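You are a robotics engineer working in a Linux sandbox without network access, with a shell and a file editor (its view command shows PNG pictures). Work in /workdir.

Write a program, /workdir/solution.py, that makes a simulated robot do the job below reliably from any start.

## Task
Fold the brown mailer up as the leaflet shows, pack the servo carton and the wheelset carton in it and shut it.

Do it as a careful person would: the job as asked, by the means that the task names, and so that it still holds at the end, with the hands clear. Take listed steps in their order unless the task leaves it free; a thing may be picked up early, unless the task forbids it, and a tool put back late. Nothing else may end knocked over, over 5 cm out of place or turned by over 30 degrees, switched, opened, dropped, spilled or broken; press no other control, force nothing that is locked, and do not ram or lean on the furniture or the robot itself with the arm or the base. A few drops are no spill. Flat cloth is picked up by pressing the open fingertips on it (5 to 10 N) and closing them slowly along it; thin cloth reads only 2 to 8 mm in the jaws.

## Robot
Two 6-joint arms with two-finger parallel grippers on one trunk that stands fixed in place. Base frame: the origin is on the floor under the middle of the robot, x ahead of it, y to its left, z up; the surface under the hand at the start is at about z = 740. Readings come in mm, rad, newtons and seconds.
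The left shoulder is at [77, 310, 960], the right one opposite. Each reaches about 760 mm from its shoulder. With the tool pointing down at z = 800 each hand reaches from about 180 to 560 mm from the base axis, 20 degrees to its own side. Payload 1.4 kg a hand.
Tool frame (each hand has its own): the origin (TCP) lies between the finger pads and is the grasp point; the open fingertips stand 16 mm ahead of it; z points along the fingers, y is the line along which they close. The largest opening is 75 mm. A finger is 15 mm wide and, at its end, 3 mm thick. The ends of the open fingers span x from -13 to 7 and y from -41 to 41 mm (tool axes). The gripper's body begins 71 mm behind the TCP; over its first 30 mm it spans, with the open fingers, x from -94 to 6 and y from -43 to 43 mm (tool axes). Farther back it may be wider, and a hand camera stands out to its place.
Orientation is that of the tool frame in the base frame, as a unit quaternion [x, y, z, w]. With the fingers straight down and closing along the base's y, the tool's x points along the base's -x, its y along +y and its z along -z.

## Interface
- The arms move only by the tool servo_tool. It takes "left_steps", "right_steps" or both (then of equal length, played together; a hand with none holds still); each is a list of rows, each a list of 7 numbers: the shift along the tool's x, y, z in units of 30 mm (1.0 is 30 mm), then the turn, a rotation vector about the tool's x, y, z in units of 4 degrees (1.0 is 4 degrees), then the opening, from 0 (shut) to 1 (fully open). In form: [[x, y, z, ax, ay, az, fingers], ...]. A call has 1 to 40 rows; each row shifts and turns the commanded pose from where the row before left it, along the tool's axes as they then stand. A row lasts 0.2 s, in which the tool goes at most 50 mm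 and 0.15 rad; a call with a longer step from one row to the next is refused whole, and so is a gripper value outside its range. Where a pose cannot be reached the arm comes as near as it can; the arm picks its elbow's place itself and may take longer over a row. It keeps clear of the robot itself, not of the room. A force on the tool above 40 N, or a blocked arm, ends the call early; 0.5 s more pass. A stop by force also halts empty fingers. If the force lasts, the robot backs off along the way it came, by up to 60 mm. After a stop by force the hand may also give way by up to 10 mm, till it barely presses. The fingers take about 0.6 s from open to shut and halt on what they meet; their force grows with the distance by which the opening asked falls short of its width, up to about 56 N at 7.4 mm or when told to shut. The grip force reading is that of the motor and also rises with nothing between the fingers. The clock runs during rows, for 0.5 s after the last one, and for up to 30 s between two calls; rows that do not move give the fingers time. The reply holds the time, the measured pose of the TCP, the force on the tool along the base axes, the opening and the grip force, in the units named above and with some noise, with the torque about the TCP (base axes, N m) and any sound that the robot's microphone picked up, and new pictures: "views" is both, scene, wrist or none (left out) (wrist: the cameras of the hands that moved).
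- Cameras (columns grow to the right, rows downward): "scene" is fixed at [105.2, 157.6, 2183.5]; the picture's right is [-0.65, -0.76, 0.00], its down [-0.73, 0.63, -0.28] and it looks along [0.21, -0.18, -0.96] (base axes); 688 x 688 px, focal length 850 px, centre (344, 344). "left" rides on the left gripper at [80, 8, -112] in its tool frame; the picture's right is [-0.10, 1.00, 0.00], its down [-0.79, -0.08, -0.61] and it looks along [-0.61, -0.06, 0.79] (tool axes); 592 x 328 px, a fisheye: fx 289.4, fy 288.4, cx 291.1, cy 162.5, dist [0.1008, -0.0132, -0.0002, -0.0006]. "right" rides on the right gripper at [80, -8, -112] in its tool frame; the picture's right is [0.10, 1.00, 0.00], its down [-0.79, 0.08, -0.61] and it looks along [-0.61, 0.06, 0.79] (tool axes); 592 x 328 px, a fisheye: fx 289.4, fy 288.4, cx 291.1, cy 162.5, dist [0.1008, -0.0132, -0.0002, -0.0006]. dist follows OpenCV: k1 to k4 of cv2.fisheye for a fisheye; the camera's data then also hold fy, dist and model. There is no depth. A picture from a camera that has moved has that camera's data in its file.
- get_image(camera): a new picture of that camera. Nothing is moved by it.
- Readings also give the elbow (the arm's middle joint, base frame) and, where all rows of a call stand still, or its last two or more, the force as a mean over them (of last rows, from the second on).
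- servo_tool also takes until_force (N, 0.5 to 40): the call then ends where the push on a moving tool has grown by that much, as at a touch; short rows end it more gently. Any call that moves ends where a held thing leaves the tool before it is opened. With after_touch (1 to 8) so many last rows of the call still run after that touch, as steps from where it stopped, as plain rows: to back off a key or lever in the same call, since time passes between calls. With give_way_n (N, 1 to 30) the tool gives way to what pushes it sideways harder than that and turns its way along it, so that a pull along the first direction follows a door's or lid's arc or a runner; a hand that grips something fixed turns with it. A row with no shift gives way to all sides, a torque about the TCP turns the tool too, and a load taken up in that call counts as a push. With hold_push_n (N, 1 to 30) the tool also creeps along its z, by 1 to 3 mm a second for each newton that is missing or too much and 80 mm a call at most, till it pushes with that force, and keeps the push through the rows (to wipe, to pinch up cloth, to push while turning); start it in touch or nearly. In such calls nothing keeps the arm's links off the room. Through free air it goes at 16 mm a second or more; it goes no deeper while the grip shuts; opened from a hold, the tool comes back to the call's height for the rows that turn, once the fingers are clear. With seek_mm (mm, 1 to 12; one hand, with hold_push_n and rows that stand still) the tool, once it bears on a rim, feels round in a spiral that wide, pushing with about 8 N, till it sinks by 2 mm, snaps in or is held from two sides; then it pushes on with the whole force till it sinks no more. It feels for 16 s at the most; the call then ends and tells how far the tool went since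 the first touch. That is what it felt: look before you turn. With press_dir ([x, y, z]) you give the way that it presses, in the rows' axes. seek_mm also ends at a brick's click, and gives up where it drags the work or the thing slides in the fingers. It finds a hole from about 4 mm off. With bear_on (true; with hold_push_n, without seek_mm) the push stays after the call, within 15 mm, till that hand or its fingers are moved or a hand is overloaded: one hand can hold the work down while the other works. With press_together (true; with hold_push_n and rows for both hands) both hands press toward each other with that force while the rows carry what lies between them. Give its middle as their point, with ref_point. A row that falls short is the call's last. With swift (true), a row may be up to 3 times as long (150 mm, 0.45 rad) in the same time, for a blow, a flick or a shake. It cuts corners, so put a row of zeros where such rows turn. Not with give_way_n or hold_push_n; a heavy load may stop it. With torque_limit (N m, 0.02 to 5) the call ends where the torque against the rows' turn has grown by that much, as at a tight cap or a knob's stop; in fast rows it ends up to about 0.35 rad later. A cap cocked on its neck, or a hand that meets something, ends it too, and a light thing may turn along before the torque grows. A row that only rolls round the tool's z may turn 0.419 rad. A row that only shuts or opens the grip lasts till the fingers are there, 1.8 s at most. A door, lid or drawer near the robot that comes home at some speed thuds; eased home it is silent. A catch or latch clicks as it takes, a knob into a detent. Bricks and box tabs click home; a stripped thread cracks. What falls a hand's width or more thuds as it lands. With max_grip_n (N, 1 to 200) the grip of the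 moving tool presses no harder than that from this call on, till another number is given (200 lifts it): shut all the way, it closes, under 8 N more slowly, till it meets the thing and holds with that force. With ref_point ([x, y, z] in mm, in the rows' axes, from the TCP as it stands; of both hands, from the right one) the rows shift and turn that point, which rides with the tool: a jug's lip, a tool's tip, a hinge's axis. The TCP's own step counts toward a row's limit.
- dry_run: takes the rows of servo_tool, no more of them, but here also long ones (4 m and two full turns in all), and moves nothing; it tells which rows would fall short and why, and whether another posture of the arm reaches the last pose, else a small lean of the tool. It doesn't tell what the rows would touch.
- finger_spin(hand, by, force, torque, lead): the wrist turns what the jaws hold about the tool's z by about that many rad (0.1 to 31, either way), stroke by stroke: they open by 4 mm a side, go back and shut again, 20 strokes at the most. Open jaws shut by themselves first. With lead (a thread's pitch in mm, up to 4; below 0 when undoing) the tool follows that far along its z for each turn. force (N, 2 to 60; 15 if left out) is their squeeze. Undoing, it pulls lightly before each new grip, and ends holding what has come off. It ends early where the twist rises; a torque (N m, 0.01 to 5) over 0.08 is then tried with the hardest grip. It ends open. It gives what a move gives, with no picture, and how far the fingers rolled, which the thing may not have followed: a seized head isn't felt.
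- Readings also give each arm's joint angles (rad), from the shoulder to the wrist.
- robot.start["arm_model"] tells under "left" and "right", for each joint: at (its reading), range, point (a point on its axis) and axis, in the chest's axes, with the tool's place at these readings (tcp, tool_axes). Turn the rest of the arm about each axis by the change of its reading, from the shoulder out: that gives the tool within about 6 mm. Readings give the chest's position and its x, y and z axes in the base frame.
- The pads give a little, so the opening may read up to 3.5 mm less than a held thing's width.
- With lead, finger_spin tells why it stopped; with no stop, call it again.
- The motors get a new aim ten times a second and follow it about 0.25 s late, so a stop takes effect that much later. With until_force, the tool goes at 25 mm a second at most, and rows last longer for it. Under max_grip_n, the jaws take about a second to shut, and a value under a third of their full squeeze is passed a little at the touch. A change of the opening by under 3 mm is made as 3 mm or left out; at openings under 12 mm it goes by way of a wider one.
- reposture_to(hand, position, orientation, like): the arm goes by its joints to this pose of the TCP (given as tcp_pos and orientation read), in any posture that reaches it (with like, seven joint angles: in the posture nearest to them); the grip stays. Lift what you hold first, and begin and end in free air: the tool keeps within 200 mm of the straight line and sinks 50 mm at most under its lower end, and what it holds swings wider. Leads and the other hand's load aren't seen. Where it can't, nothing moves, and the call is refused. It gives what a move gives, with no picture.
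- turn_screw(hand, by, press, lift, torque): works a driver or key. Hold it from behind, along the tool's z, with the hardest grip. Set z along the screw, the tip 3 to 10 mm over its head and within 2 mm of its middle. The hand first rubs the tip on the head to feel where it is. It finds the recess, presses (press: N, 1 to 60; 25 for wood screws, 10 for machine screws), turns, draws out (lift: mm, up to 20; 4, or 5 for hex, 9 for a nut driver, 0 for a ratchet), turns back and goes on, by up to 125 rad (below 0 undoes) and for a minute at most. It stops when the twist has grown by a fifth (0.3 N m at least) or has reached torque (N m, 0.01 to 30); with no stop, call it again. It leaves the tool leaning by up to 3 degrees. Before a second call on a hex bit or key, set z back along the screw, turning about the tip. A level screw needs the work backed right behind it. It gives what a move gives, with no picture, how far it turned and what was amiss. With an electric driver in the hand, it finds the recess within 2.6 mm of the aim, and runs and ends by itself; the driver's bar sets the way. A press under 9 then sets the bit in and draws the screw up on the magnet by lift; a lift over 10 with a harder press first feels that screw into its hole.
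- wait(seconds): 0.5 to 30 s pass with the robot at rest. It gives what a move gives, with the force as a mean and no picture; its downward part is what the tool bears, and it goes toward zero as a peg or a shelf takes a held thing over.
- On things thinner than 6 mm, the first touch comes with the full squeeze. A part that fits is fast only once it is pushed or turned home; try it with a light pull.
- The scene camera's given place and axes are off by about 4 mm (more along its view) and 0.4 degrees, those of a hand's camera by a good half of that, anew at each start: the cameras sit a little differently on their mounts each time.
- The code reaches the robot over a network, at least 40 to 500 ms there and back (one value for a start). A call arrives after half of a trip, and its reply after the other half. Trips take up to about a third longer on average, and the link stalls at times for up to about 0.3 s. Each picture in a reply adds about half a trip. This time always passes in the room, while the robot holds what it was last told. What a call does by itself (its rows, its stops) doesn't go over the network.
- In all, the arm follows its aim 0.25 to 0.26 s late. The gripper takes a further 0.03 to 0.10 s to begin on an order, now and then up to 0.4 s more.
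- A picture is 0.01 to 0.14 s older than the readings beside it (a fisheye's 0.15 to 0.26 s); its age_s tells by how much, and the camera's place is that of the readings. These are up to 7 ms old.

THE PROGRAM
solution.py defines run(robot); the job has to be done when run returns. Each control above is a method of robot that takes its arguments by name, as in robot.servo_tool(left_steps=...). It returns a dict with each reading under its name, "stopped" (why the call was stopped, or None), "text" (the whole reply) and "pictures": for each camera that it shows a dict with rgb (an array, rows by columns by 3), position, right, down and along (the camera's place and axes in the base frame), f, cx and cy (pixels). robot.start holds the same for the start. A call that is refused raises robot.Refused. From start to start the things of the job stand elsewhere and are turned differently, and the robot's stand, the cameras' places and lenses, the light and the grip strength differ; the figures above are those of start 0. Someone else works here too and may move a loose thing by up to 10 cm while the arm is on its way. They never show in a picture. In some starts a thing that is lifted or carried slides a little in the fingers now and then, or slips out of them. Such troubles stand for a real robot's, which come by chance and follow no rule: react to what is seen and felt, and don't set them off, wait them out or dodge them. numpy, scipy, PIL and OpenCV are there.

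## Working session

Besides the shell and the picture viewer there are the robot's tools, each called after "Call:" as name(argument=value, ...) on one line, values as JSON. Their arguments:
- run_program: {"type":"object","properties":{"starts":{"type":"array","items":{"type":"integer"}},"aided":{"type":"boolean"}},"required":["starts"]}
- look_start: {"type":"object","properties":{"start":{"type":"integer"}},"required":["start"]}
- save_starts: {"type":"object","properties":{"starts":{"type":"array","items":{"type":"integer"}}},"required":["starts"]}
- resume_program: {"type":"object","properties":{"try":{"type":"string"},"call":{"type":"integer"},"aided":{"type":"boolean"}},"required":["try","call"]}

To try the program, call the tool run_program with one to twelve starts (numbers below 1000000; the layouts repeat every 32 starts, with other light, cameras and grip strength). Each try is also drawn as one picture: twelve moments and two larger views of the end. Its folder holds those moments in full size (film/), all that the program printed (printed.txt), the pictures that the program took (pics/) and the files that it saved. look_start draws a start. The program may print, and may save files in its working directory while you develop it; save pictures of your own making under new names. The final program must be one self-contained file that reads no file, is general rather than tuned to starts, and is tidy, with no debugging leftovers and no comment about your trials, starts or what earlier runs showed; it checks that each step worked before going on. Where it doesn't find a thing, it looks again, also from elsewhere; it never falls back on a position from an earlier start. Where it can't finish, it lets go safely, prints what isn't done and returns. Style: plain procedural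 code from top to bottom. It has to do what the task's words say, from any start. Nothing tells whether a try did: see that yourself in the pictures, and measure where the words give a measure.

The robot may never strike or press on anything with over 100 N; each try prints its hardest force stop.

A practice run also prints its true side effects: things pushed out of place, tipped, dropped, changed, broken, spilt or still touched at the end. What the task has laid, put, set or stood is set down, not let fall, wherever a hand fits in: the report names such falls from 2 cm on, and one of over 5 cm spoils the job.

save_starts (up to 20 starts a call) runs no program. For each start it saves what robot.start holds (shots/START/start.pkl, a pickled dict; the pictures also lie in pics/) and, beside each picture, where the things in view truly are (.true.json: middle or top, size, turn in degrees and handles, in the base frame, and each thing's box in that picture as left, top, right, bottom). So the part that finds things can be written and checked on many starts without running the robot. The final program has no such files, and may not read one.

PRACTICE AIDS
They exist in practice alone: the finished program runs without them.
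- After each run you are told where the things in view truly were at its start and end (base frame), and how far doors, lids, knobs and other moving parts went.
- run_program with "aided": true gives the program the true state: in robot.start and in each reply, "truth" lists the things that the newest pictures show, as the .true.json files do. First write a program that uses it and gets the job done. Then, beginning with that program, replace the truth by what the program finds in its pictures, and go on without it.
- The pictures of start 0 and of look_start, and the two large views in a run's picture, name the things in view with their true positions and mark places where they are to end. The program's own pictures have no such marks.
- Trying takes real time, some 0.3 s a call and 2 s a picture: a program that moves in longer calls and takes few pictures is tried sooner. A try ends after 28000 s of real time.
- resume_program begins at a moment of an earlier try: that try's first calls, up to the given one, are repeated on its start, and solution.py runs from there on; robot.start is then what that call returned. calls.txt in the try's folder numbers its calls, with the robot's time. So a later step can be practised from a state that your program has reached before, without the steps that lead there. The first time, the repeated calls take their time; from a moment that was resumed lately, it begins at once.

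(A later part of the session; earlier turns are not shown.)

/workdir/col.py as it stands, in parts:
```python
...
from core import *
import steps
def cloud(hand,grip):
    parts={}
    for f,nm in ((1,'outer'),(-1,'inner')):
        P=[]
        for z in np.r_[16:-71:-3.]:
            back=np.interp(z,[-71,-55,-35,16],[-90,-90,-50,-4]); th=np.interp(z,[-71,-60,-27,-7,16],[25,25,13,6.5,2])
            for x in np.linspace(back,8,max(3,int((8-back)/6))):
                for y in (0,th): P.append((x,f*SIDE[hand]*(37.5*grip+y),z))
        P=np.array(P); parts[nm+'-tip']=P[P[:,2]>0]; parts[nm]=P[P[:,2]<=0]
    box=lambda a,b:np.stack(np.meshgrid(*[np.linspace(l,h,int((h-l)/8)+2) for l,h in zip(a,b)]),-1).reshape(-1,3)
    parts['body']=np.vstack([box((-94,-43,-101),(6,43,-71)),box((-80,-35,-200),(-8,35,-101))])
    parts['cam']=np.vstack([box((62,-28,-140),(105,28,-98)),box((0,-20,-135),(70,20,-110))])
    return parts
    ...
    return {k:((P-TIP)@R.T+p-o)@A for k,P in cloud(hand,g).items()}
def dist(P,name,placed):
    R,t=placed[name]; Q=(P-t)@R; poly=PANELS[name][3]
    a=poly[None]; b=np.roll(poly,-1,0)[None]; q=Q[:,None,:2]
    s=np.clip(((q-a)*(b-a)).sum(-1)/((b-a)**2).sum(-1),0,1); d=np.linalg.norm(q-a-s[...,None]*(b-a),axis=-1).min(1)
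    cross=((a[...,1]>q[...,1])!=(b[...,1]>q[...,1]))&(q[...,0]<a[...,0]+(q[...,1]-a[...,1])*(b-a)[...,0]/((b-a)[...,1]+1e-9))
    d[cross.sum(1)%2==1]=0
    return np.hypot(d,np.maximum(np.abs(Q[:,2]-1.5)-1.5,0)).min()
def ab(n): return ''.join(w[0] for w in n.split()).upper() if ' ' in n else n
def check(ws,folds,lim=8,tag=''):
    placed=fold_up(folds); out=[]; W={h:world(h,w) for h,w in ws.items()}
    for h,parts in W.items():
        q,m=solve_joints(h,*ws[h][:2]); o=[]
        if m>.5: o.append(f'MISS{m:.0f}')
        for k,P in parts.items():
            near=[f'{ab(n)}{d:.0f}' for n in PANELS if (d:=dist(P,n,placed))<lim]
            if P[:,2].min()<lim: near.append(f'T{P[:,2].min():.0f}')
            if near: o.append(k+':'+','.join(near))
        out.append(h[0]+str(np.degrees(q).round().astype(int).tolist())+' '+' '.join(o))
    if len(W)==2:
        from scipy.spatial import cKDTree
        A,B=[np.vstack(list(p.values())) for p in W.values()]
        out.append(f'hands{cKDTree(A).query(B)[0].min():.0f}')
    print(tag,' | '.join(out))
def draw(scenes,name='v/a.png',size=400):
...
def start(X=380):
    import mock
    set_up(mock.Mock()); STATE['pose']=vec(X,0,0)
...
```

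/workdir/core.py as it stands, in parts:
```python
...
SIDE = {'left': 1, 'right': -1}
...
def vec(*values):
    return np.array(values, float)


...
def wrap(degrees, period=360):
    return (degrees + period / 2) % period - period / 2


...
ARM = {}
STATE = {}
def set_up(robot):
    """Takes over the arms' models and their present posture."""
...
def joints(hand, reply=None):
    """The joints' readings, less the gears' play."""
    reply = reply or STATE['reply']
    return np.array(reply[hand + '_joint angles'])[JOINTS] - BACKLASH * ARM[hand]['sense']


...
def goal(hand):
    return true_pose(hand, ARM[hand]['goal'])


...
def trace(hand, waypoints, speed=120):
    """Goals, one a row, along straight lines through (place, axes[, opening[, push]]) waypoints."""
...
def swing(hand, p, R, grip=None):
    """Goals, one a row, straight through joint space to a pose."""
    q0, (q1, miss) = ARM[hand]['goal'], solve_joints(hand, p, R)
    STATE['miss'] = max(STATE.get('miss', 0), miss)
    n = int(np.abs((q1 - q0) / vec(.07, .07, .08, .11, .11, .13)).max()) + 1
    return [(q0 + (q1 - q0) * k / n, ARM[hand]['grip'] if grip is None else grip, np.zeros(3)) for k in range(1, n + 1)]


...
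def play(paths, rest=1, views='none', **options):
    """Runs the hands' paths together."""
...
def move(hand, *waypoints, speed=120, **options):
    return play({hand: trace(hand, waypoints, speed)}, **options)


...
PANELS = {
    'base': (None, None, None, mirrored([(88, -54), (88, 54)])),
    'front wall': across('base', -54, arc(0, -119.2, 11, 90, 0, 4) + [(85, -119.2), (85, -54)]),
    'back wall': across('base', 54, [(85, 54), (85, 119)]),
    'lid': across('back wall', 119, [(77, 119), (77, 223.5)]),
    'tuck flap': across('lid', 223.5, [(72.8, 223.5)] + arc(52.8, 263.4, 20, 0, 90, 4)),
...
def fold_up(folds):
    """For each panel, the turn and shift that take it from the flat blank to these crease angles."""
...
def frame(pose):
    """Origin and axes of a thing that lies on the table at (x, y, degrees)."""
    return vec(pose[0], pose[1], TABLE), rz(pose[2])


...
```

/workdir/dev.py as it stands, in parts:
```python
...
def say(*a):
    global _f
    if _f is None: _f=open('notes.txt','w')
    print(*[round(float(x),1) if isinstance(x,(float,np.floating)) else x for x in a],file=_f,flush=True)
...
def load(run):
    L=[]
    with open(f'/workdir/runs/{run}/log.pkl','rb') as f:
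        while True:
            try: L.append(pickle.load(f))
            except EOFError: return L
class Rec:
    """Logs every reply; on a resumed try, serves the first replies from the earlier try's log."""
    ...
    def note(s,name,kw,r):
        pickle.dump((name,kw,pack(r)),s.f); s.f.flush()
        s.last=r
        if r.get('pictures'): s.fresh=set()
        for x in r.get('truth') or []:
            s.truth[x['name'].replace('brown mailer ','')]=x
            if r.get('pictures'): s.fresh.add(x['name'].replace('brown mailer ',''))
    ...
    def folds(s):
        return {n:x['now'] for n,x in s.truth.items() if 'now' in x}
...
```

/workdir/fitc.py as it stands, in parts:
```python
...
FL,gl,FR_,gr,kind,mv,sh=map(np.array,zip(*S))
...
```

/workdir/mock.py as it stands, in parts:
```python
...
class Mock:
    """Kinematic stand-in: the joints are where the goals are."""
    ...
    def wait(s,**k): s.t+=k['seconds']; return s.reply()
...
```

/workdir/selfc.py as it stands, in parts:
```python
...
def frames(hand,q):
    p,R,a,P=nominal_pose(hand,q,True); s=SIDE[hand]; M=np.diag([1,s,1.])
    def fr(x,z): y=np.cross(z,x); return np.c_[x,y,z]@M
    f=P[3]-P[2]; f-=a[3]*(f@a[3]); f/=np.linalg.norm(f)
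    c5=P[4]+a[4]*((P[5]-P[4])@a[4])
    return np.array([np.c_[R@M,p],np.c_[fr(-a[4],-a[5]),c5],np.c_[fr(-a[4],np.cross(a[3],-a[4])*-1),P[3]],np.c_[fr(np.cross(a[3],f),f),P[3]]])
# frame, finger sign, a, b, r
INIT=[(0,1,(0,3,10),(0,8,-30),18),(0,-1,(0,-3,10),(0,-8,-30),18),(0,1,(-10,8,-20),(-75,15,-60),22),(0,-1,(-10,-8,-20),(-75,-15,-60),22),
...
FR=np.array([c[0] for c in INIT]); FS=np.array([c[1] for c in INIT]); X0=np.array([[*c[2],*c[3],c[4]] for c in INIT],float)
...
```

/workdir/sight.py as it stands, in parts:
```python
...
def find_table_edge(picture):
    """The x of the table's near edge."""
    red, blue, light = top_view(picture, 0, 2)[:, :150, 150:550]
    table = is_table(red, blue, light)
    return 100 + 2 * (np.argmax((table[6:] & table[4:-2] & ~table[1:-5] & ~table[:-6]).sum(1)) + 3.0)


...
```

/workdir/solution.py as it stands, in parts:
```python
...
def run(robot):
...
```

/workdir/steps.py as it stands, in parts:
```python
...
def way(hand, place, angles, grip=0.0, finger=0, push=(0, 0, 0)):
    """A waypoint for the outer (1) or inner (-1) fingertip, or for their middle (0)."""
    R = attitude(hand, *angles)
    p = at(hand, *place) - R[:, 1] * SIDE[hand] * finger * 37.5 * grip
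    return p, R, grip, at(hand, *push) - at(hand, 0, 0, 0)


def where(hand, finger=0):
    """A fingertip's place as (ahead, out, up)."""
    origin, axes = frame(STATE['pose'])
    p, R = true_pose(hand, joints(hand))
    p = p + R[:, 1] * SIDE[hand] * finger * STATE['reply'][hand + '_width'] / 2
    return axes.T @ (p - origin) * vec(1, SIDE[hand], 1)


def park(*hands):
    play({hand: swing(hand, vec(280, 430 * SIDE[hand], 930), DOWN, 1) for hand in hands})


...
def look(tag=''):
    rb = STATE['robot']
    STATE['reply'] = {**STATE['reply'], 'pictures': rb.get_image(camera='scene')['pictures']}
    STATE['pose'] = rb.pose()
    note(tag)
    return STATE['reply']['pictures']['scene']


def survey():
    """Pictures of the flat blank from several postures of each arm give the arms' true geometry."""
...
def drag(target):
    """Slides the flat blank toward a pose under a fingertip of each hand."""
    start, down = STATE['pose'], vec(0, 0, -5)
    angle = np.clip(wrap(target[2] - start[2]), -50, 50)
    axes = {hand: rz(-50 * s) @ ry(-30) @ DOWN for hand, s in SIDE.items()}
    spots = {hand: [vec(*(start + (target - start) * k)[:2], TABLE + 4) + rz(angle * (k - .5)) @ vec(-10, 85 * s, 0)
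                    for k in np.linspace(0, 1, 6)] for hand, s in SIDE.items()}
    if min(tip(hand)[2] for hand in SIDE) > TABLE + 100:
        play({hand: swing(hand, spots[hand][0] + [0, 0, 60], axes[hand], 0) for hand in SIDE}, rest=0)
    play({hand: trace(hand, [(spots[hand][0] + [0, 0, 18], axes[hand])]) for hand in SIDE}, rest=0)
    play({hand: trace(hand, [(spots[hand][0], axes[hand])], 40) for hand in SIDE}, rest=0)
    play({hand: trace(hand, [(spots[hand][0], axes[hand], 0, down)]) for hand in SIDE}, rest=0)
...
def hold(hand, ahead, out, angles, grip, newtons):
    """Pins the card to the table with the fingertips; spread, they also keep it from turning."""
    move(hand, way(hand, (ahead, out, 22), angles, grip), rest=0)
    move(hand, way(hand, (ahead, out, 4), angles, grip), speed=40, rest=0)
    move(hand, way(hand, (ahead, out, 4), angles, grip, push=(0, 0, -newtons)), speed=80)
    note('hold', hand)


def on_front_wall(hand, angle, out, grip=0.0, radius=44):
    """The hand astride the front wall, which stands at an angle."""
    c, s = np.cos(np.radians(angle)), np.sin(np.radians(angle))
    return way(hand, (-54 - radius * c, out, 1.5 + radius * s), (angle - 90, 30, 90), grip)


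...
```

View /workdir/v/a.png

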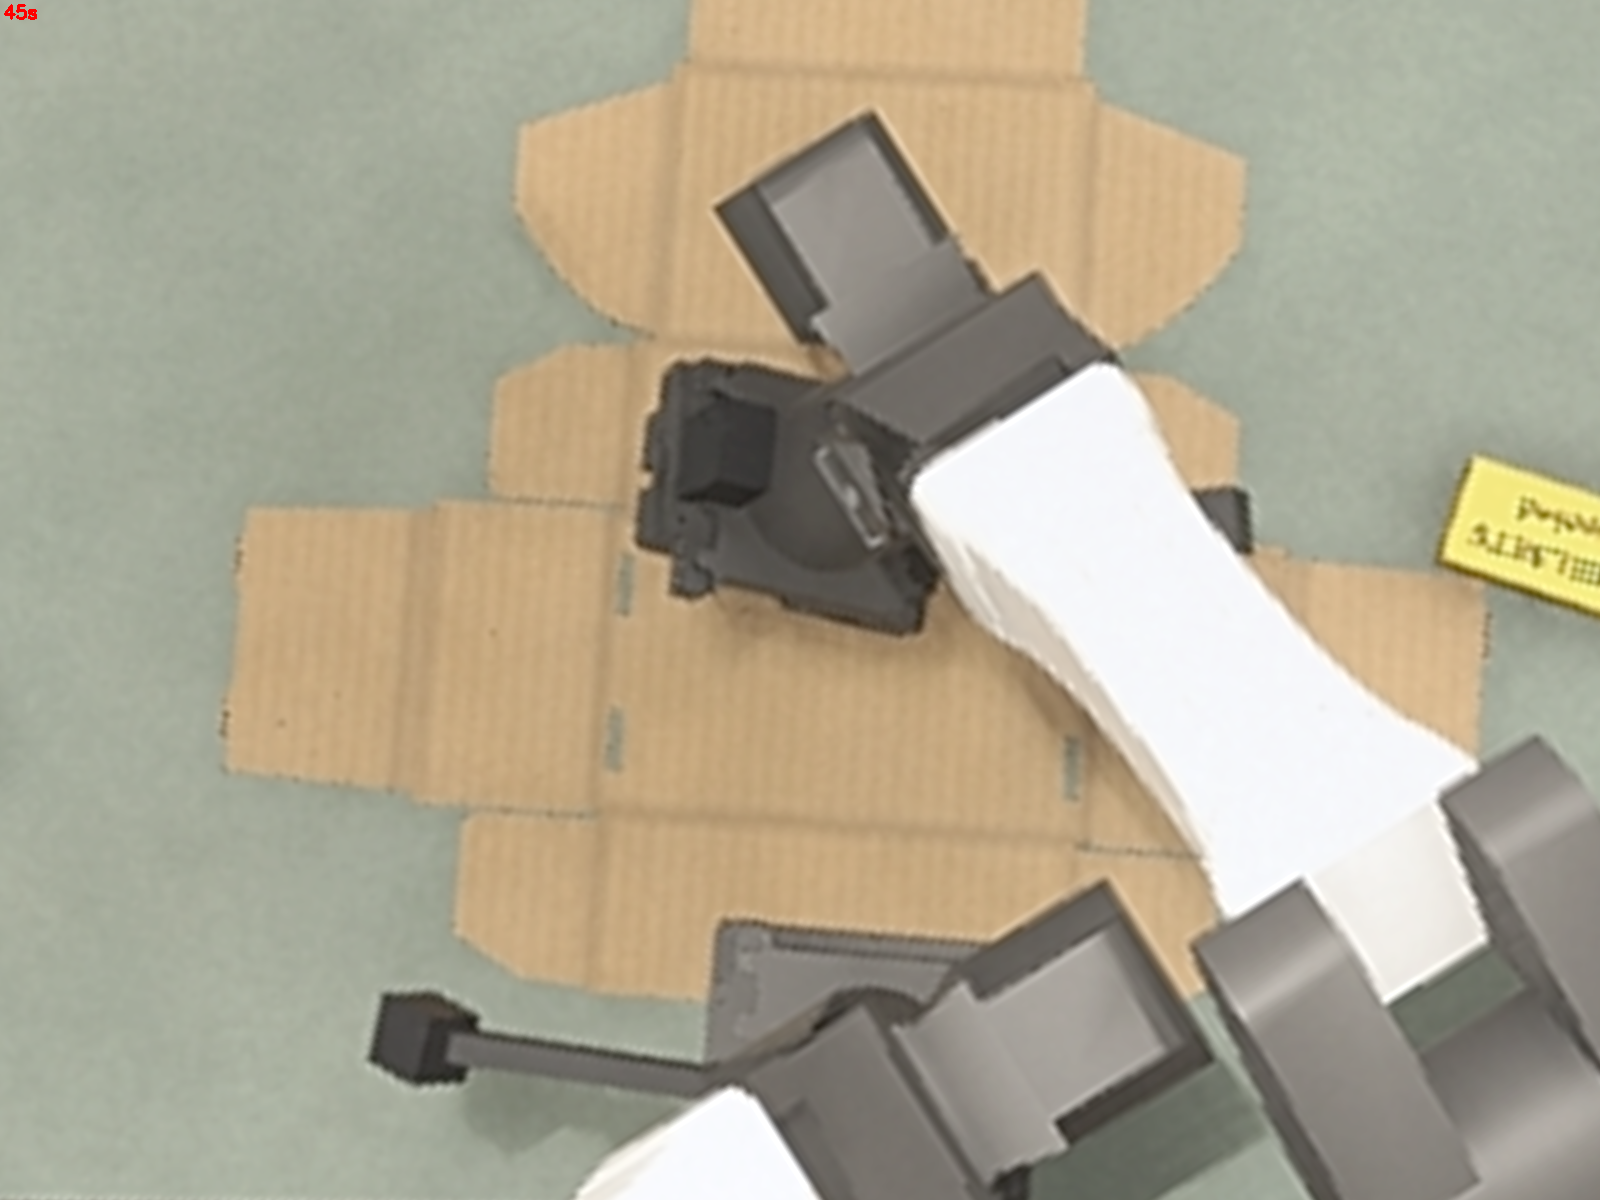

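```bash
cd /workdir; cat > fits.py <<'E'
from fitc import *
rng=np.random.default_rng(0)
Z=[]
def box(f,s,a,b,n,r):
    for c in np.stack(np.meshgrid(*[np.linspace(l,h,k) for l,h,k in zip(a,b,n)]),-1).reshape(-1,3): Z.append((f,s,*c,r))
for s in (1,-1):
    for c in ((0,2,8),(-5,4,-20),(-5,10,-50),(-40,10,-45),(-70,12,-60)): Z.append((0,s,c[0],c[1]*s,c[2],8))
box(0,0,(-85,-38,-110),(-5,38,-80),(3,3,2),14); box(0,0,(-80,0,-135),(85,0,-120),(5,1,1),18); box(0,0,(85,-20,-115),(85,25,-115),(1,2,1),14)
box(1,0,(-15,-15,-10),(50,15,35),(2,2,2),24)
box(2,0,(-75,-15,50),(30,15,90),(3,2,2),22); box(2,0,(-15,-25,-15),(15,25,15),(2,2,2),24); box(2,0,(-70,-15,10),(-70,15,10),(1,2,1),20)
box(3,0,(-10,-15,-200),(-10,15,-40),(1,2,4),25)
Z=np.array(Z,float); fr=Z[:,0].astype(int); fs=Z[:,1]; P0=Z[:,2:].copy(); P=P0.copy()
test=np.arange(len(kind))//2%7==0
def ev(P,m,T,gm=1):
    W=[]
    for F,g in ((FL,gl),(FR_,gr)):
        A=F[m][:,fr].astype('f4'); loc=np.broadcast_to(P[:,:3],(len(m),len(P),3)).astype('f4').copy(); loc[...,1]+=fs*37.5*g[m][:,None]
        W.append((np.einsum('ncij,ncj->nci',A[...,:3],loc)+A[...,3]-np.float32([400,0,800]),A[...,:3]))
    a,b=W[0][0],W[1][0]; D=np.sqrt(np.maximum((a*a).sum(-1)[:,:,None]+(b*b).sum(-1)[:,None]-2*a@b.transpose(0,2,1),1))
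    G=D-np.float32(P[:,3,None]+P[:,3]); lo=G.min((1,2)); w=np.exp(-np.minimum((G-lo[:,None,None])/T,30)); w/=w.sum((1,2),keepdims=True)
    r=np.where(kind[m]==0,lo,np.minimum(lo-(kind[m]==2)*6,0)); psi=r/np.sqrt(1+(r/4)**2)
    w*=psi[:,None,None].astype('f4'); u=w/D
    ga=a*u.sum(2)[...,None]-u@b; gb=b*u.sum(1)[...,None]-u.transpose(0,2,1)@a
    g=np.c_[np.einsum('ncij,nci->cj',W[0][1],ga)+np.einsum('ncij,nci->cj',W[1][1],gb),-(w.sum((0,2))+w.sum((0,1)))]
    return r,g/len(m)
M=V=0; N=3000; tr=np.where(~test)[0]
for it in range(N):
    if it==N*5//6: tr=np.arange(len(kind))
    r,g=ev(P,rng.choice(tr,200),max(.7,10*(1-it/(.7*N)))); g=g+(P-P0)*2e-4
    M=.9*M+.1*g; V=.99*V+.01*g*g; P-=.5*(1.03-it/N)*M/(np.sqrt(V/(1-.99**(it+1)))+2e-3); P[:,3]=np.clip(P[:,3],3,60)
    if it%500==499: print(it,*[np.percentile(ev(P,np.where((kind==0)&m)[0],1)[0],[2,10,50,90,98]).round(1) for m in (~test,test)],flush=True)
np.save('spheres.npy',np.c_[fr,fs,P])
for f in range(4): print(f,np.c_[fs,P][fr==f].round().astype(int).tolist())
E
time python3 fits.py
```

```text
499 [-6.6 -2.6  1.   5.9 12.4] [-10.5  -3.8   1.6   7.3  12.2]
999 [-5.9 -3.   0.2  4.7  8.9] [-10.9  -4.1   0.8   5.8  11.1]
1499 [-5.2 -2.5  0.1  4.4 10. ] [-8.6 -5.7 -0.2  6.7 10.8]
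1999 [-4.6 -2.5  0.6  4.3  8.1] [-9.3 -3.7  0.8  6.4 11.3]
2499 [-5.  -2.7  0.2  3.9  7.8] [-9.3 -4.3  0.1  6.6 10.4]
2999 [-4.7 -2.6  0.4  4.1  7.8] [-6.4 -3.   0.3  5.   9.4]
0 [[1, -2, 12, 8, 6], [1, -3, 10, -20, 3], [1, -2, 11, -52, 3], [1, -38, 15, -44, 5], [1, -82, 10, -49, 5], [-1, -3, -8, 14, 4], [-1, -14, -6, -21, 4], [-1, -6, -7, -48, 4], [-1, -37, -2, -42, 3], [-1, -75, -7, -53, 3], [0, -81, -23, -116, 5], [0, -99, -49, -59, 5], [0, -43, -39, -117, 4], [0, -54, -62, -69, 3], [0, -2, -31, -115, 3], [0, -9, -64, -69, 3], [0, -92, 6, -114, 3], [0, -97, -4, -78, 3], [0, -48, 1, -111, 4], [0, -47, 1, -85, 4], [0, -7, -6, -110, 4], [0, -5, 7, -81, 4], [0, -90, 43, -113, 3], [0, -90, 43, -71, 6], [0, -39, 37, -110, 5], [0, -52, 40, -81, 3], [0, -5, 40, -112, 7], [0, -5, 36, -83, 7], [0, -78, -4, -136, 7], [0, -37, -2, -137, 13], [0, 1, 5, -136, 5], [0, 52, -3, -144, 3], [0, 98, 5, -140, 3], [0, 91, -11, -113, 3], [0, 101, 27, -96, 6]]
1 [[0, -11, -8, -13, 19], [0, -13, -10, 29, 12], [0, 79, -19, -8, 15], [0, 54, -20, 21, 17], [0, -17, 14, -9, 21], [0, -15, 17, 33, 15], [0, 42, 7, -14, 6], [0, 83, -7, 31, 15]]
2 [[0, -78, -22, 65, 16], [0, -79, -19, 89, 13], [0, -40, -15, 57, 19], [0, -18, -8, 87, 12], [0, 30, -14, 48, 17], [0, 22, -10, 99, 15], [0, -73, 13, 50, 20], [0, -80, 9, 96, 15], [0, -23, 12, 53, 18], [0, -18, 14, 86, 15], [0, 26, 6, 52, 12], [0, 26, 12, 93, 14], [0, -8, -28, -11, 23], [0, -11, -27, 13, 24], [0, 5, -24, -20, 25], [0, 11, -28, 8, 22], [0, -15, 24, -14, 22], [0, -14, 24, 10, 19], [0, 11, 21, -9, 16], [0, 16, 24, 11, 17], [0, -74, -19, 31, 11], [0, -64, 15, 14, 9]]
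3 [[0, -7, -10, -204, 14], [0, -12, -14, -142, 15], [0, -16, -14, -95, 20], [0, -3, -19, -35, 27], [0, -17, 13, -200, 16], [0, -12, 16, -143, 16], [0, -14, 13, -94, 21], [0, -9, 14, -41, 24]]
real	0m50.906s
user	0m40.293s
sys	0m9.646s
```

```bash
cd /workdir; python3 - <<'E'
s=open('selfc.py').read()
s=s[:s.index('# frame, finger sign')]+'''Z=np.load('/workdir/spheres.npy'); FR=Z[:,0].astype(int); RAD=Z[:,5]
def balls(hand,q,g):
    F=frames(hand,q)[FR]; loc=Z[:,2:5].copy(); loc[:,1]+=Z[:,1]*37.5*g
    return np.einsum('cij,cj->ci',F[...,:3],loc)+F[...,3]
def gap(ql,gl,qr,gr):
    G=np.linalg.norm(balls('left',ql,gl)[:,None]-balls('right',qr,gr),axis=-1)-RAD[:,None]-RAD
    i,j=np.unravel_index(G.argmin(),G.shape); nm=lambda k:'tip' if Z[k,1] else ['tool','l5','l4','fore'][FR[k]]
    return G.min(),nm(i)+'/'+nm(j)
'''
open('selfc.py','w').write(s)
E
python3 - <<'E'
import pickle,re,glob,selfc
from selfc import *
B=[];OKK=[]
for f in sorted(glob.glob('runs/*/dry.pkl')):
    D,A=pickle.load(open(f,'rb')); ARM.update(A)
    for Q,G,m,t in D:
        for h,row,why,sh in re.findall(r'(\w+) hand would fall short: [^(]*\(row (\d+): ([^;]*); short by ([\d.]+)',t):
            if 'body' in why and int(row)>5 and float(sh)<13: b=balls(h,Q[h][int(row)-1],G[h]); k=np.argmin(b[:,0]-RAD+1000*(np.abs(b[:,1])>170)); print(h,FR[k],(b[k]-[RAD[k],0,0]).round())
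            elif 'other' not in why and 'body' not in why: B.append(why)
        if 'every' in t:
            for h in SIDE:
                for q in Q[h][4::5]: b=balls(h,q,G[h]); k=np.argmin(b[:,0]-RAD+1000*(np.abs(b[:,1])>170)); OKK.append(b[k]-[RAD[k],0,0])
OKK=np.array(OKK); print(OKK[np.argsort(OKK[:,0])[:12]].round()); print(set(B),len(B))
E
```

```text
left 0 [184. 137. 961.]
left 0 [146.  72. 886.]
left 0 [152.  69. 878.]
right 3 [ 129. -169. 1150.]
right 2 [ 109. -142. 1018.]
left 0 [136. 163. 846.]
right 0 [ 131. -141.  882.]
right 0 [133. -23. 888.]
[[  49. -290. 1198.]
 [  60. -291. 1201.]
 [  99.  291. 1209.]
 [ 107. -157.  999.]
 [ 107. -157.  999.]
 [ 107. -157.  999.]
 [ 107. -157.  999.]
 [ 107. -157.  999.]
 [ 107. -157.  999.]
 [ 107. -157.  999.]
 [ 107. -157.  999.]
 [ 110.  302. 1181.]]
set() 0
```

```bash
cd /workdir; python3 - <<'E'
s=open('col.py').read()
s=s.replace("import steps\n","import steps, selfc\n")
s=s.replace("np.vstack([box((-94,-43,-101),(6,43,-71)),box((-80,-35,-200),(-8,35,-101))])","np.vstack([box((-96,-46,-118),(6,46,-71)),box((-80,-32,-150),(-8,32,-118))])")
s=s.replace("np.vstack([box((62,-28,-140),(105,28,-98)),box((0,-20,-135),(70,20,-110))])","np.vstack([box((64,-15,-142),(106,30,-96)),box((0,-5,-146),(70,15,-130))])*[1,SIDE[hand],1]")
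s=s.replace("def dist(P,name,placed):","def dist(P,name,placed,rad=0):").replace("np.maximum(np.abs(Q[:,2]-1.5)-1.5,0)).min()","np.maximum(np.abs(Q[:,2]-1.5)-1.5,0)).__sub__(rad).min()")
s=s.replace("placed=fold_up(folds); out=[]; W=","placed=fold_up(folds); out=[]; Q={}; W=")
s=s.replace("        out.append(h[0]+str(","""        B=selfc.balls(h,q,ws[h][2]); Q[h]=q; oo,A=frame(STATE['pose']); k=selfc.FR>0
        near=[f'{ab(n)}{d:.0f}' for n in PANELS if (d:=dist((B[k]-oo)@A,n,placed,selfc.RAD[k]))<lim+10]
        if near: o.append('arm:'+','.join(near))
        x=(B[:,0]-selfc.RAD)[(np.abs(B[:,1])<170)&(B[:,2]<1000)]
        if len(x) and x.min()<170: o.append(f'BODY{x.min():.0f}')
        out.append(h[0]+str(""")
a=s.index("        from scipy.spatial import cKDTree"); b=s.index("    print(tag,")
s=s[:a]+"        out.append('gap%.0f %s'%selfc.gap(Q['left'],ws['left'][2],Q['right'],ws['right'][2]))\n"+s[b:]
open('col.py','w').write(s)
E
cat > off.py <<'E'
import os,sys,mock,core,dev,selfc,numpy as np
os.makedirs('/tmp/off',exist_ok=True); os.chdir('/tmp/off')
seq={}; orig=core.rows_for
def rows_for(hand,path):
    out=[]; seq[hand]=[]
    for e in path: out+=orig(hand,[e]); seq[hand].append((core.ARM[hand]['aim'],e[1]))
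    return out
core.rows_for=rows_for
servo=mock.Mock.servo_tool
def servo_tool(s,**k):
    if seq:
        n=max(map(len,seq.values())); get=lambda h,i:seq[h][i] if h in seq else (core.ARM[h]['aim'],core.ARM[h]['grip'])
        g=min((*selfc.gap(*get('left',i),*get('right',i)),i) for i in range(n))
        if g[0]<15: dev.say(s.n+1,'GAP',g[0],g[1],f'row {g[2]}/{n}')
        for h in seq:
            B=np.array([selfc.balls(h,*a) for a in seq[h]]); x=(B[...,0]-selfc.RAD)[(np.abs(B[...,1])<170)&(B[...,2]<1000)]
            if len(x) and x.min()<165: dev.say(s.n+1,'BODY',h,x.min())
        seq.clear()
    return servo(s,**k)
mock.Mock.servo_tool=servo_tool
import steps,solution
a=sys.argv[1].split(',') if len(sys.argv)>1 else [385]
m=mock.Mock(10,[float(x) for x in a]+[0]*(3-len(a)))
steps.survey=solution.survey=lambda:None
solution.run(m)
print(''.join(l for l in open('notes.txt') if any(w in l for w in ('MISS','GAP','BODY')) or len(sys.argv)>2)); print('t',m.t)
E
cat > t.py <<'E'
from col import *
from steps import way
start()
def onwall(th,r,t=0,out=26): a=np.radians(th); return (-54-r*np.cos(a)-t*np.sin(a),out,1.5+r*np.sin(a)-t*np.cos(a))
for yaw in (-90,-70):
  STATE['pose']=vec(400,50,yaw)
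  for hl in ((30,0,90),(35,15,90)):
    H=way('right',(38,-26,0),hl)
    for th,A,g in ((0,(10,0,-90),.4),(50,(10,0,-90),.4),(20,(55,0,-90),0),(90,(45,0,-90),0),(142,(30,0,-90),0),(142,(15,0,-90),0)):
        w=way('left',onwall(th,65 if g else 50,0 if g else 4),A,g,1)
        check({'left':w,'right':H},F(FW=th),tag=f'{yaw} {hl} {th} {A}')
E
python3 t.py
```

```text
-90 (30, 0, 90) 0 (10, 0, -90) l[16, 47, 91, 39, 80, 16] outer-tip:FW0,T1 inner-tip:FW4,T7 | r[28, 55, 83, 27, 64, 32] outer-tip:base0,T-1 inner-tip:base0,T0 | gap75 tool/tool
-90 (30, 0, 90) 50 (10, 0, -90) l[19, 43, 86, 48, 81, 19] outer-tip:FW0 | r[28, 55, 83, 27, 64, 32] outer-tip:base0,T-1 inner-tip:base0,T0 | gap66 tool/tool
-90 (30, 0, 90) 20 (55, 0, -90) l[0, 54, 95, 31, 35, 0] outer-tip:FW0 outer:FW2 inner-tip:FW0 inner:FW2 | r[28, 55, 83, 27, 64, 32] outer-tip:base0,T-1 inner-tip:base0,T0 | gap124 tip/tip
-90 (30, 0, 90) 90 (45, 0, -90) l[9, 44, 97, 30, 46, 12] outer-tip:FW2 inner-tip:FW1 | r[28, 55, 83, 27, 64, 32] outer-tip:base0,T-1 inner-tip:base0,T0 | gap85 tip/tool
-90 (30, 0, 90) 142 (30, 0, -90) l[19, 46, 91, 32, 62, 22] outer-tip:FW2 inner-tip:FW2 | r[28, 55, 83, 27, 64, 32] outer-tip:base0,T-1 inner-tip:base0,T0 | gap40 tool/tool
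-90 (30, 0, 90) 142 (15, 0, -90) l[24, 48, 82, 44, 76, 25] outer-tip:FW2 inner-tip:FW2 | r[28, 55, 83, 27, 64, 32] outer-tip:base0,T-1 inner-tip:base0,T0 | gap22 tool/tool
-90 (35, 15, 90) 0 (10, 0, -90) l[16, 47, 91, 39, 80, 16] outer-tip:FW0,T1 inner-tip:FW4,T7 | r[30, 46, 107, -4, 69, 40] outer-tip:base0,BW6,T-3 outer:base6,BW7 inner-tip:base0,T-2 | gap87 tool/tool
-90 (35, 15, 90) 50 (10, 0, -90) l[19, 43, 86, 48, 81, 19] outer-tip:FW0 | r[30, 46, 107, -4, 69, 40] outer-tip:base0,BW6,T-3 outer:base6,BW7 inner-tip:base0,T-2 | gap76 tool/tool
-90 (35, 15, 90) 20 (55, 0, -90) l[0, 54, 95, 31, 35, 0] outer-tip:FW0 outer:FW2 inner-tip:FW0 inner:FW2 | r[30, 46, 107, -4, 69, 40] outer-tip:base0,BW6,T-3 outer:base6,BW7 inner-tip:base0,T-2 | gap125 tip/tip
-90 (35, 15, 90) 90 (45, 0, -90) l[9, 44, 97, 30, 46, 12] outer-tip:FW2 inner-tip:FW1 | r[30, 46, 107, -4, 69, 40] outer-tip:base0,BW6,T-3 outer:base6,BW7 inner-tip:base0,T-2 | gap93 tip/tip
-90 (35, 15, 90) 142 (30, 0, -90) l[19, 46, 91, 32, 62, 22] outer-tip:FW2 inner-tip:FW2 | r[30, 46, 107, -4, 69, 40] outer-tip:base0,BW6,T-3 outer:base6,BW7 inner-tip:base0,T-2 | gap48 tip/tip
-90 (35, 15, 90) 142 (15, 0, -90) l[24, 48, 82, 44, 76, 25] outer-tip:FW2 inner-tip:FW2 | r[30, 46, 107, -4, 69, 40] outer-tip:base0,BW6,T-3 outer:base6,BW7 inner-tip:base0,T-2 | gap29 tool/tool
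-70 (30, 0, 90) 0 (10, 0, -90) l[15, 37, 109, 27, 82, 36] outer-tip:FW0,T1 inner-tip:FW4,T7 | r[29, 70, 51, 53, 60, 11] outer-tip:base0,T-1 inner-tip:base0,T0 | gap75 tool/tool
-70 (30, 0, 90) 50 (10, 0, -90) l[18, 33, 103, 38, 82, 39] outer-tip:FW0 | r[29, 70, 51, 53, 60, 11] outer-tip:base0,T-1 inner-tip:base0,T0 | gap66 tool/tool
-70 (30, 0, 90) 20 (55, 0, -90) l[-2, 41, 130, -15, 39, 30] outer-tip:FW0 outer:FW2 inner-tip:FW0 inner:FW2 | r[29, 70, 51, 53, 60, 11] outer-tip:base0,T-1 inner-tip:base0,T0 | gap124 tip/tip
-70 (30, 0, 90) 90 (45, 0, -90) l[8, 31, 124, -1, 52, 37] outer-tip:FW2 inner-tip:FW1 | r[29, 70, 51, 53, 60, 11] outer-tip:base0,T-1 inner-tip:base0,T0 | gap85 tip/tool
-70 (30, 0, 90) 142 (30, 0, -90) l[19, 37, 109, 14, 67, 43] outer-tip:FW2 inner-tip:FW2 | r[29, 70, 51, 53, 60, 11] outer-tip:base0,T-1 inner-tip:base0,T0 | gap40 tool/tool
-70 (30, 0, 90) 142 (15, 0, -90) l[23, 41, 96, 33, 79, 44] outer-tip:FW2 inner-tip:FW2 | r[29, 70, 51, 53, 60, 11] outer-tip:base0,T-1 inner-tip:base0,T0 | gap22 tool/tool
-70 (35, 15, 90) 0 (10, 0, -90) l[15, 37, 109, 27, 82, 36] outer-tip:FW0,T1 inner-tip:FW4,T7 | r[28, 54, 86, 16, 59, 19] outer-tip:base0,BW6,T-3 outer:base6,BW7 inner-tip:base0,T-2 | gap87 tool/tool
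-70 (35, 15, 90) 50 (10, 0, -90) l[18, 33, 103, 38, 82, 39] outer-tip:FW0 | r[28, 54, 86, 16, 59, 19] outer-tip:base0,BW6,T-3 outer:base6,BW7 inner-tip:base0,T-2 | gap76 tool/tool
-70 (35, 15, 90) 20 (55, 0, -90) l[-2, 41, 130, -15, 39, 30] outer-tip:FW0 outer:FW2 inner-tip:FW0 inner:FW2 | r[28, 54, 86, 16, 59, 19] outer-tip:base0,BW6,T-3 outer:base6,BW7 inner-tip:base0,T-2 | gap125 tip/tip
-70 (35, 15, 90) 90 (45, 0, -90) l[8, 31, 124, -1, 52, 37] outer-tip:FW2 inner-tip:FW1 | r[28, 54, 86, 16, 59, 19] outer-tip:base0,BW6,T-3 outer:base6,BW7 inner-tip:base0,T-2 | gap93 tip/tip
-70 (35, 15, 90) 142 (30, 0, -90) l[19, 37, 109, 14, 67, 43] outer-tip:FW2 inner-tip:FW2 | r[28, 54, 86, 16, 59, 19] outer-tip:base0,BW6,T-3 outer:base6,BW7 inner-tip:base0,T-2 | gap48 tip/tip
-70 (35, 15, 90) 142 (15, 0, -90) l[23, 41, 96, 33, 79, 44] outer-tip:FW2 inner-tip:FW2 | r[28, 54, 86, 16, 59, 19] outer-tip:base0,BW6,T-3 outer:base6,BW7 inner-tip:base0,T-2 | gap29 tool/tool
```

```bash
cd /workdir; cp steps.py steps_v1.py; python3 - <<'E'
s=open('steps.py').read()
s=s[:s.index("def on_front_wall(")]+'''def on_arc(hand, crease, degrees, radius, angles, across=0, along=0, grip=0.0, finger=0, off=4):
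    """A waypoint behind a panel that stands at an angle, pushing across it and along it toward its crease."""
    point, flat, up = np.array(crease, float)
    c, s = np.cos(np.radians(degrees)), np.sin(np.radians(degrees))
    radial, normal = c * flat + s * up, c * up - s * flat
    return way(hand, point + radius * radial - off * normal, angles, grip, finger, across * normal - along * radial)


def polar(hand, crease, finger=0):
    point, flat, up = np.array(crease, float)
    d = where(hand, finger) - point
    return np.degrees(np.arctan2(d @ up, d @ flat)), np.hypot(d @ up, d @ flat)


def peel_front_wall(hand, tilt=10, preload=7, down=3, top=48):
    """Lifts the flat front wall by the friction of one pad on its edge, far enough to leave it raised."""
    out, grip, angles = 26, .4, (tilt, 0, -90)
    move(hand, way(hand, (-127, out, 16), angles, grip, 1), rest=0)
    move(hand, way(hand, (-127, out, -3), angles, grip, 1, (0, 0, -down)), speed=30)
    low = where(hand, 1)[2]
    move(hand, way(hand, (-118, out, low - 1), angles, grip, 1, (2, 0, -down)),
         way(hand, (-118, out, low - 2), angles, grip, 1, (preload, 0, -down)), speed=40, views='wrist')
    note('edge', hand, 1)
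    crease = (-54, out, low), (-1, 0, 0), (0, 0, 1)
    for group in ((6, 12), (18, 24), (30, 36), (42, top)):
        move(hand, *[on_arc(hand, crease, a, 64, angles, min(a / 4, 3.3), preload, grip, 1, 0) for a in group], speed=80, views='wrist', rest=0)
        note('peel %d polar %.0f %.0f' % (group[-1], *polar(hand, crease, 1)), hand, 1)
    ARM[hand].update(goal=joints(hand), trim=np.zeros(6))
    move(hand, (*goal(hand), grip), way(hand, (-135, out, 70), angles, grip, 1), views='wrist')
    note('off', hand, 1)


def fold_front_wall(hand):
    """Gets a fingertip under the raised front wall and bends it far enough over to stay upright."""
    crease = (-54, 26, 1.5), (-1, 0, 0), (0, 0, 1)
    move(hand, way(hand, (-140, 26, 30), (55, 0, -90)), way(hand, (-135, 26, 6), (55, 0, -90)), rest=0)
    move(hand, way(hand, (-106, 26, 6), (55, 0, -90)), speed=50, views='wrist')
    note('under', hand)
    for group in ((25, 40, 55), (70, 85, 100), (115, 130, 146)):
        move(hand, *[on_arc(hand, crease, a, 50, (min(55, 75 - a / 3.2), 0, -90), 4 + 2 * (a > 140)) for a in group], speed=70, views='wrist')
        note('push %d polar %.0f %.0f' % (group[-1], *polar(hand, crease)), hand)
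    STATE['robot'].wait(seconds=8)
    move(hand, *[on_arc(hand, crease, a, 52, (35, 0, -90)) for a in (120, 100, 70)], way(hand, (-100, 26, 80), (35, 0, -90)), views='wrist')
    note('folded', hand)
'''
s=s.replace("    angle = np.clip(wrap(target[2] - start[2]), -50, 50)","    angle = np.clip(wrap(target[2] - start[2]), -55, 55)")
open('steps.py','w').write(s)
E
cat > solution.py <<'E'
import sys; sys.path.insert(0,'/workdir')
from steps import *
from dev import Rec
def run(robot):
    robot=Rec(robot) if hasattr(robot,'dry_run') else robot
    set_up(robot); park('left','right'); look('start'); survey()
    STATE['edge']=find_table_edge(look()); say('edge',STATE['edge'])
    front='left' if STATE['pose'][2]<0 else 'right'; back=OTHER[front]; s=SIDE[front]
    target=vec(410,55*s,-80*s)
    for k in range(4):
        drag(target); look('dragged')
        if abs(wrap(STATE['pose'][2]-target[2]))<10 and np.linalg.norm((STATE['pose']-target)[:2])<20: break
    play({h:trace(h,[(goal(h)[0]+[0,60*SIDE[h],50],goal(h)[1])]) for h in SIDE})
    pin=(32,5,90)
    play({back: swing(back, *way(back, (36, -26, 70), pin)[:3]), front: swing(front, *way(front, (-128, 26, 70), (10,0,-90),.4,1)[:3])}, rest=0)
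    hold(back,36,-26,pin,0,15)
    for kw in ({},dict(tilt=3),dict(tilt=18,preload=9,down=6)):
        look('held'); peel_front_wall(front,**kw)
        if not hasattr(robot,'folds') or robot.folds()['front wall']>10: break
    else: return
    look(); fold_front_wall(front); look()
E
python3 off.py 410,55,-80;python3 off.py 410,-55,80
```

```text
t 57.800000000000004

t 57.800000000000004
```

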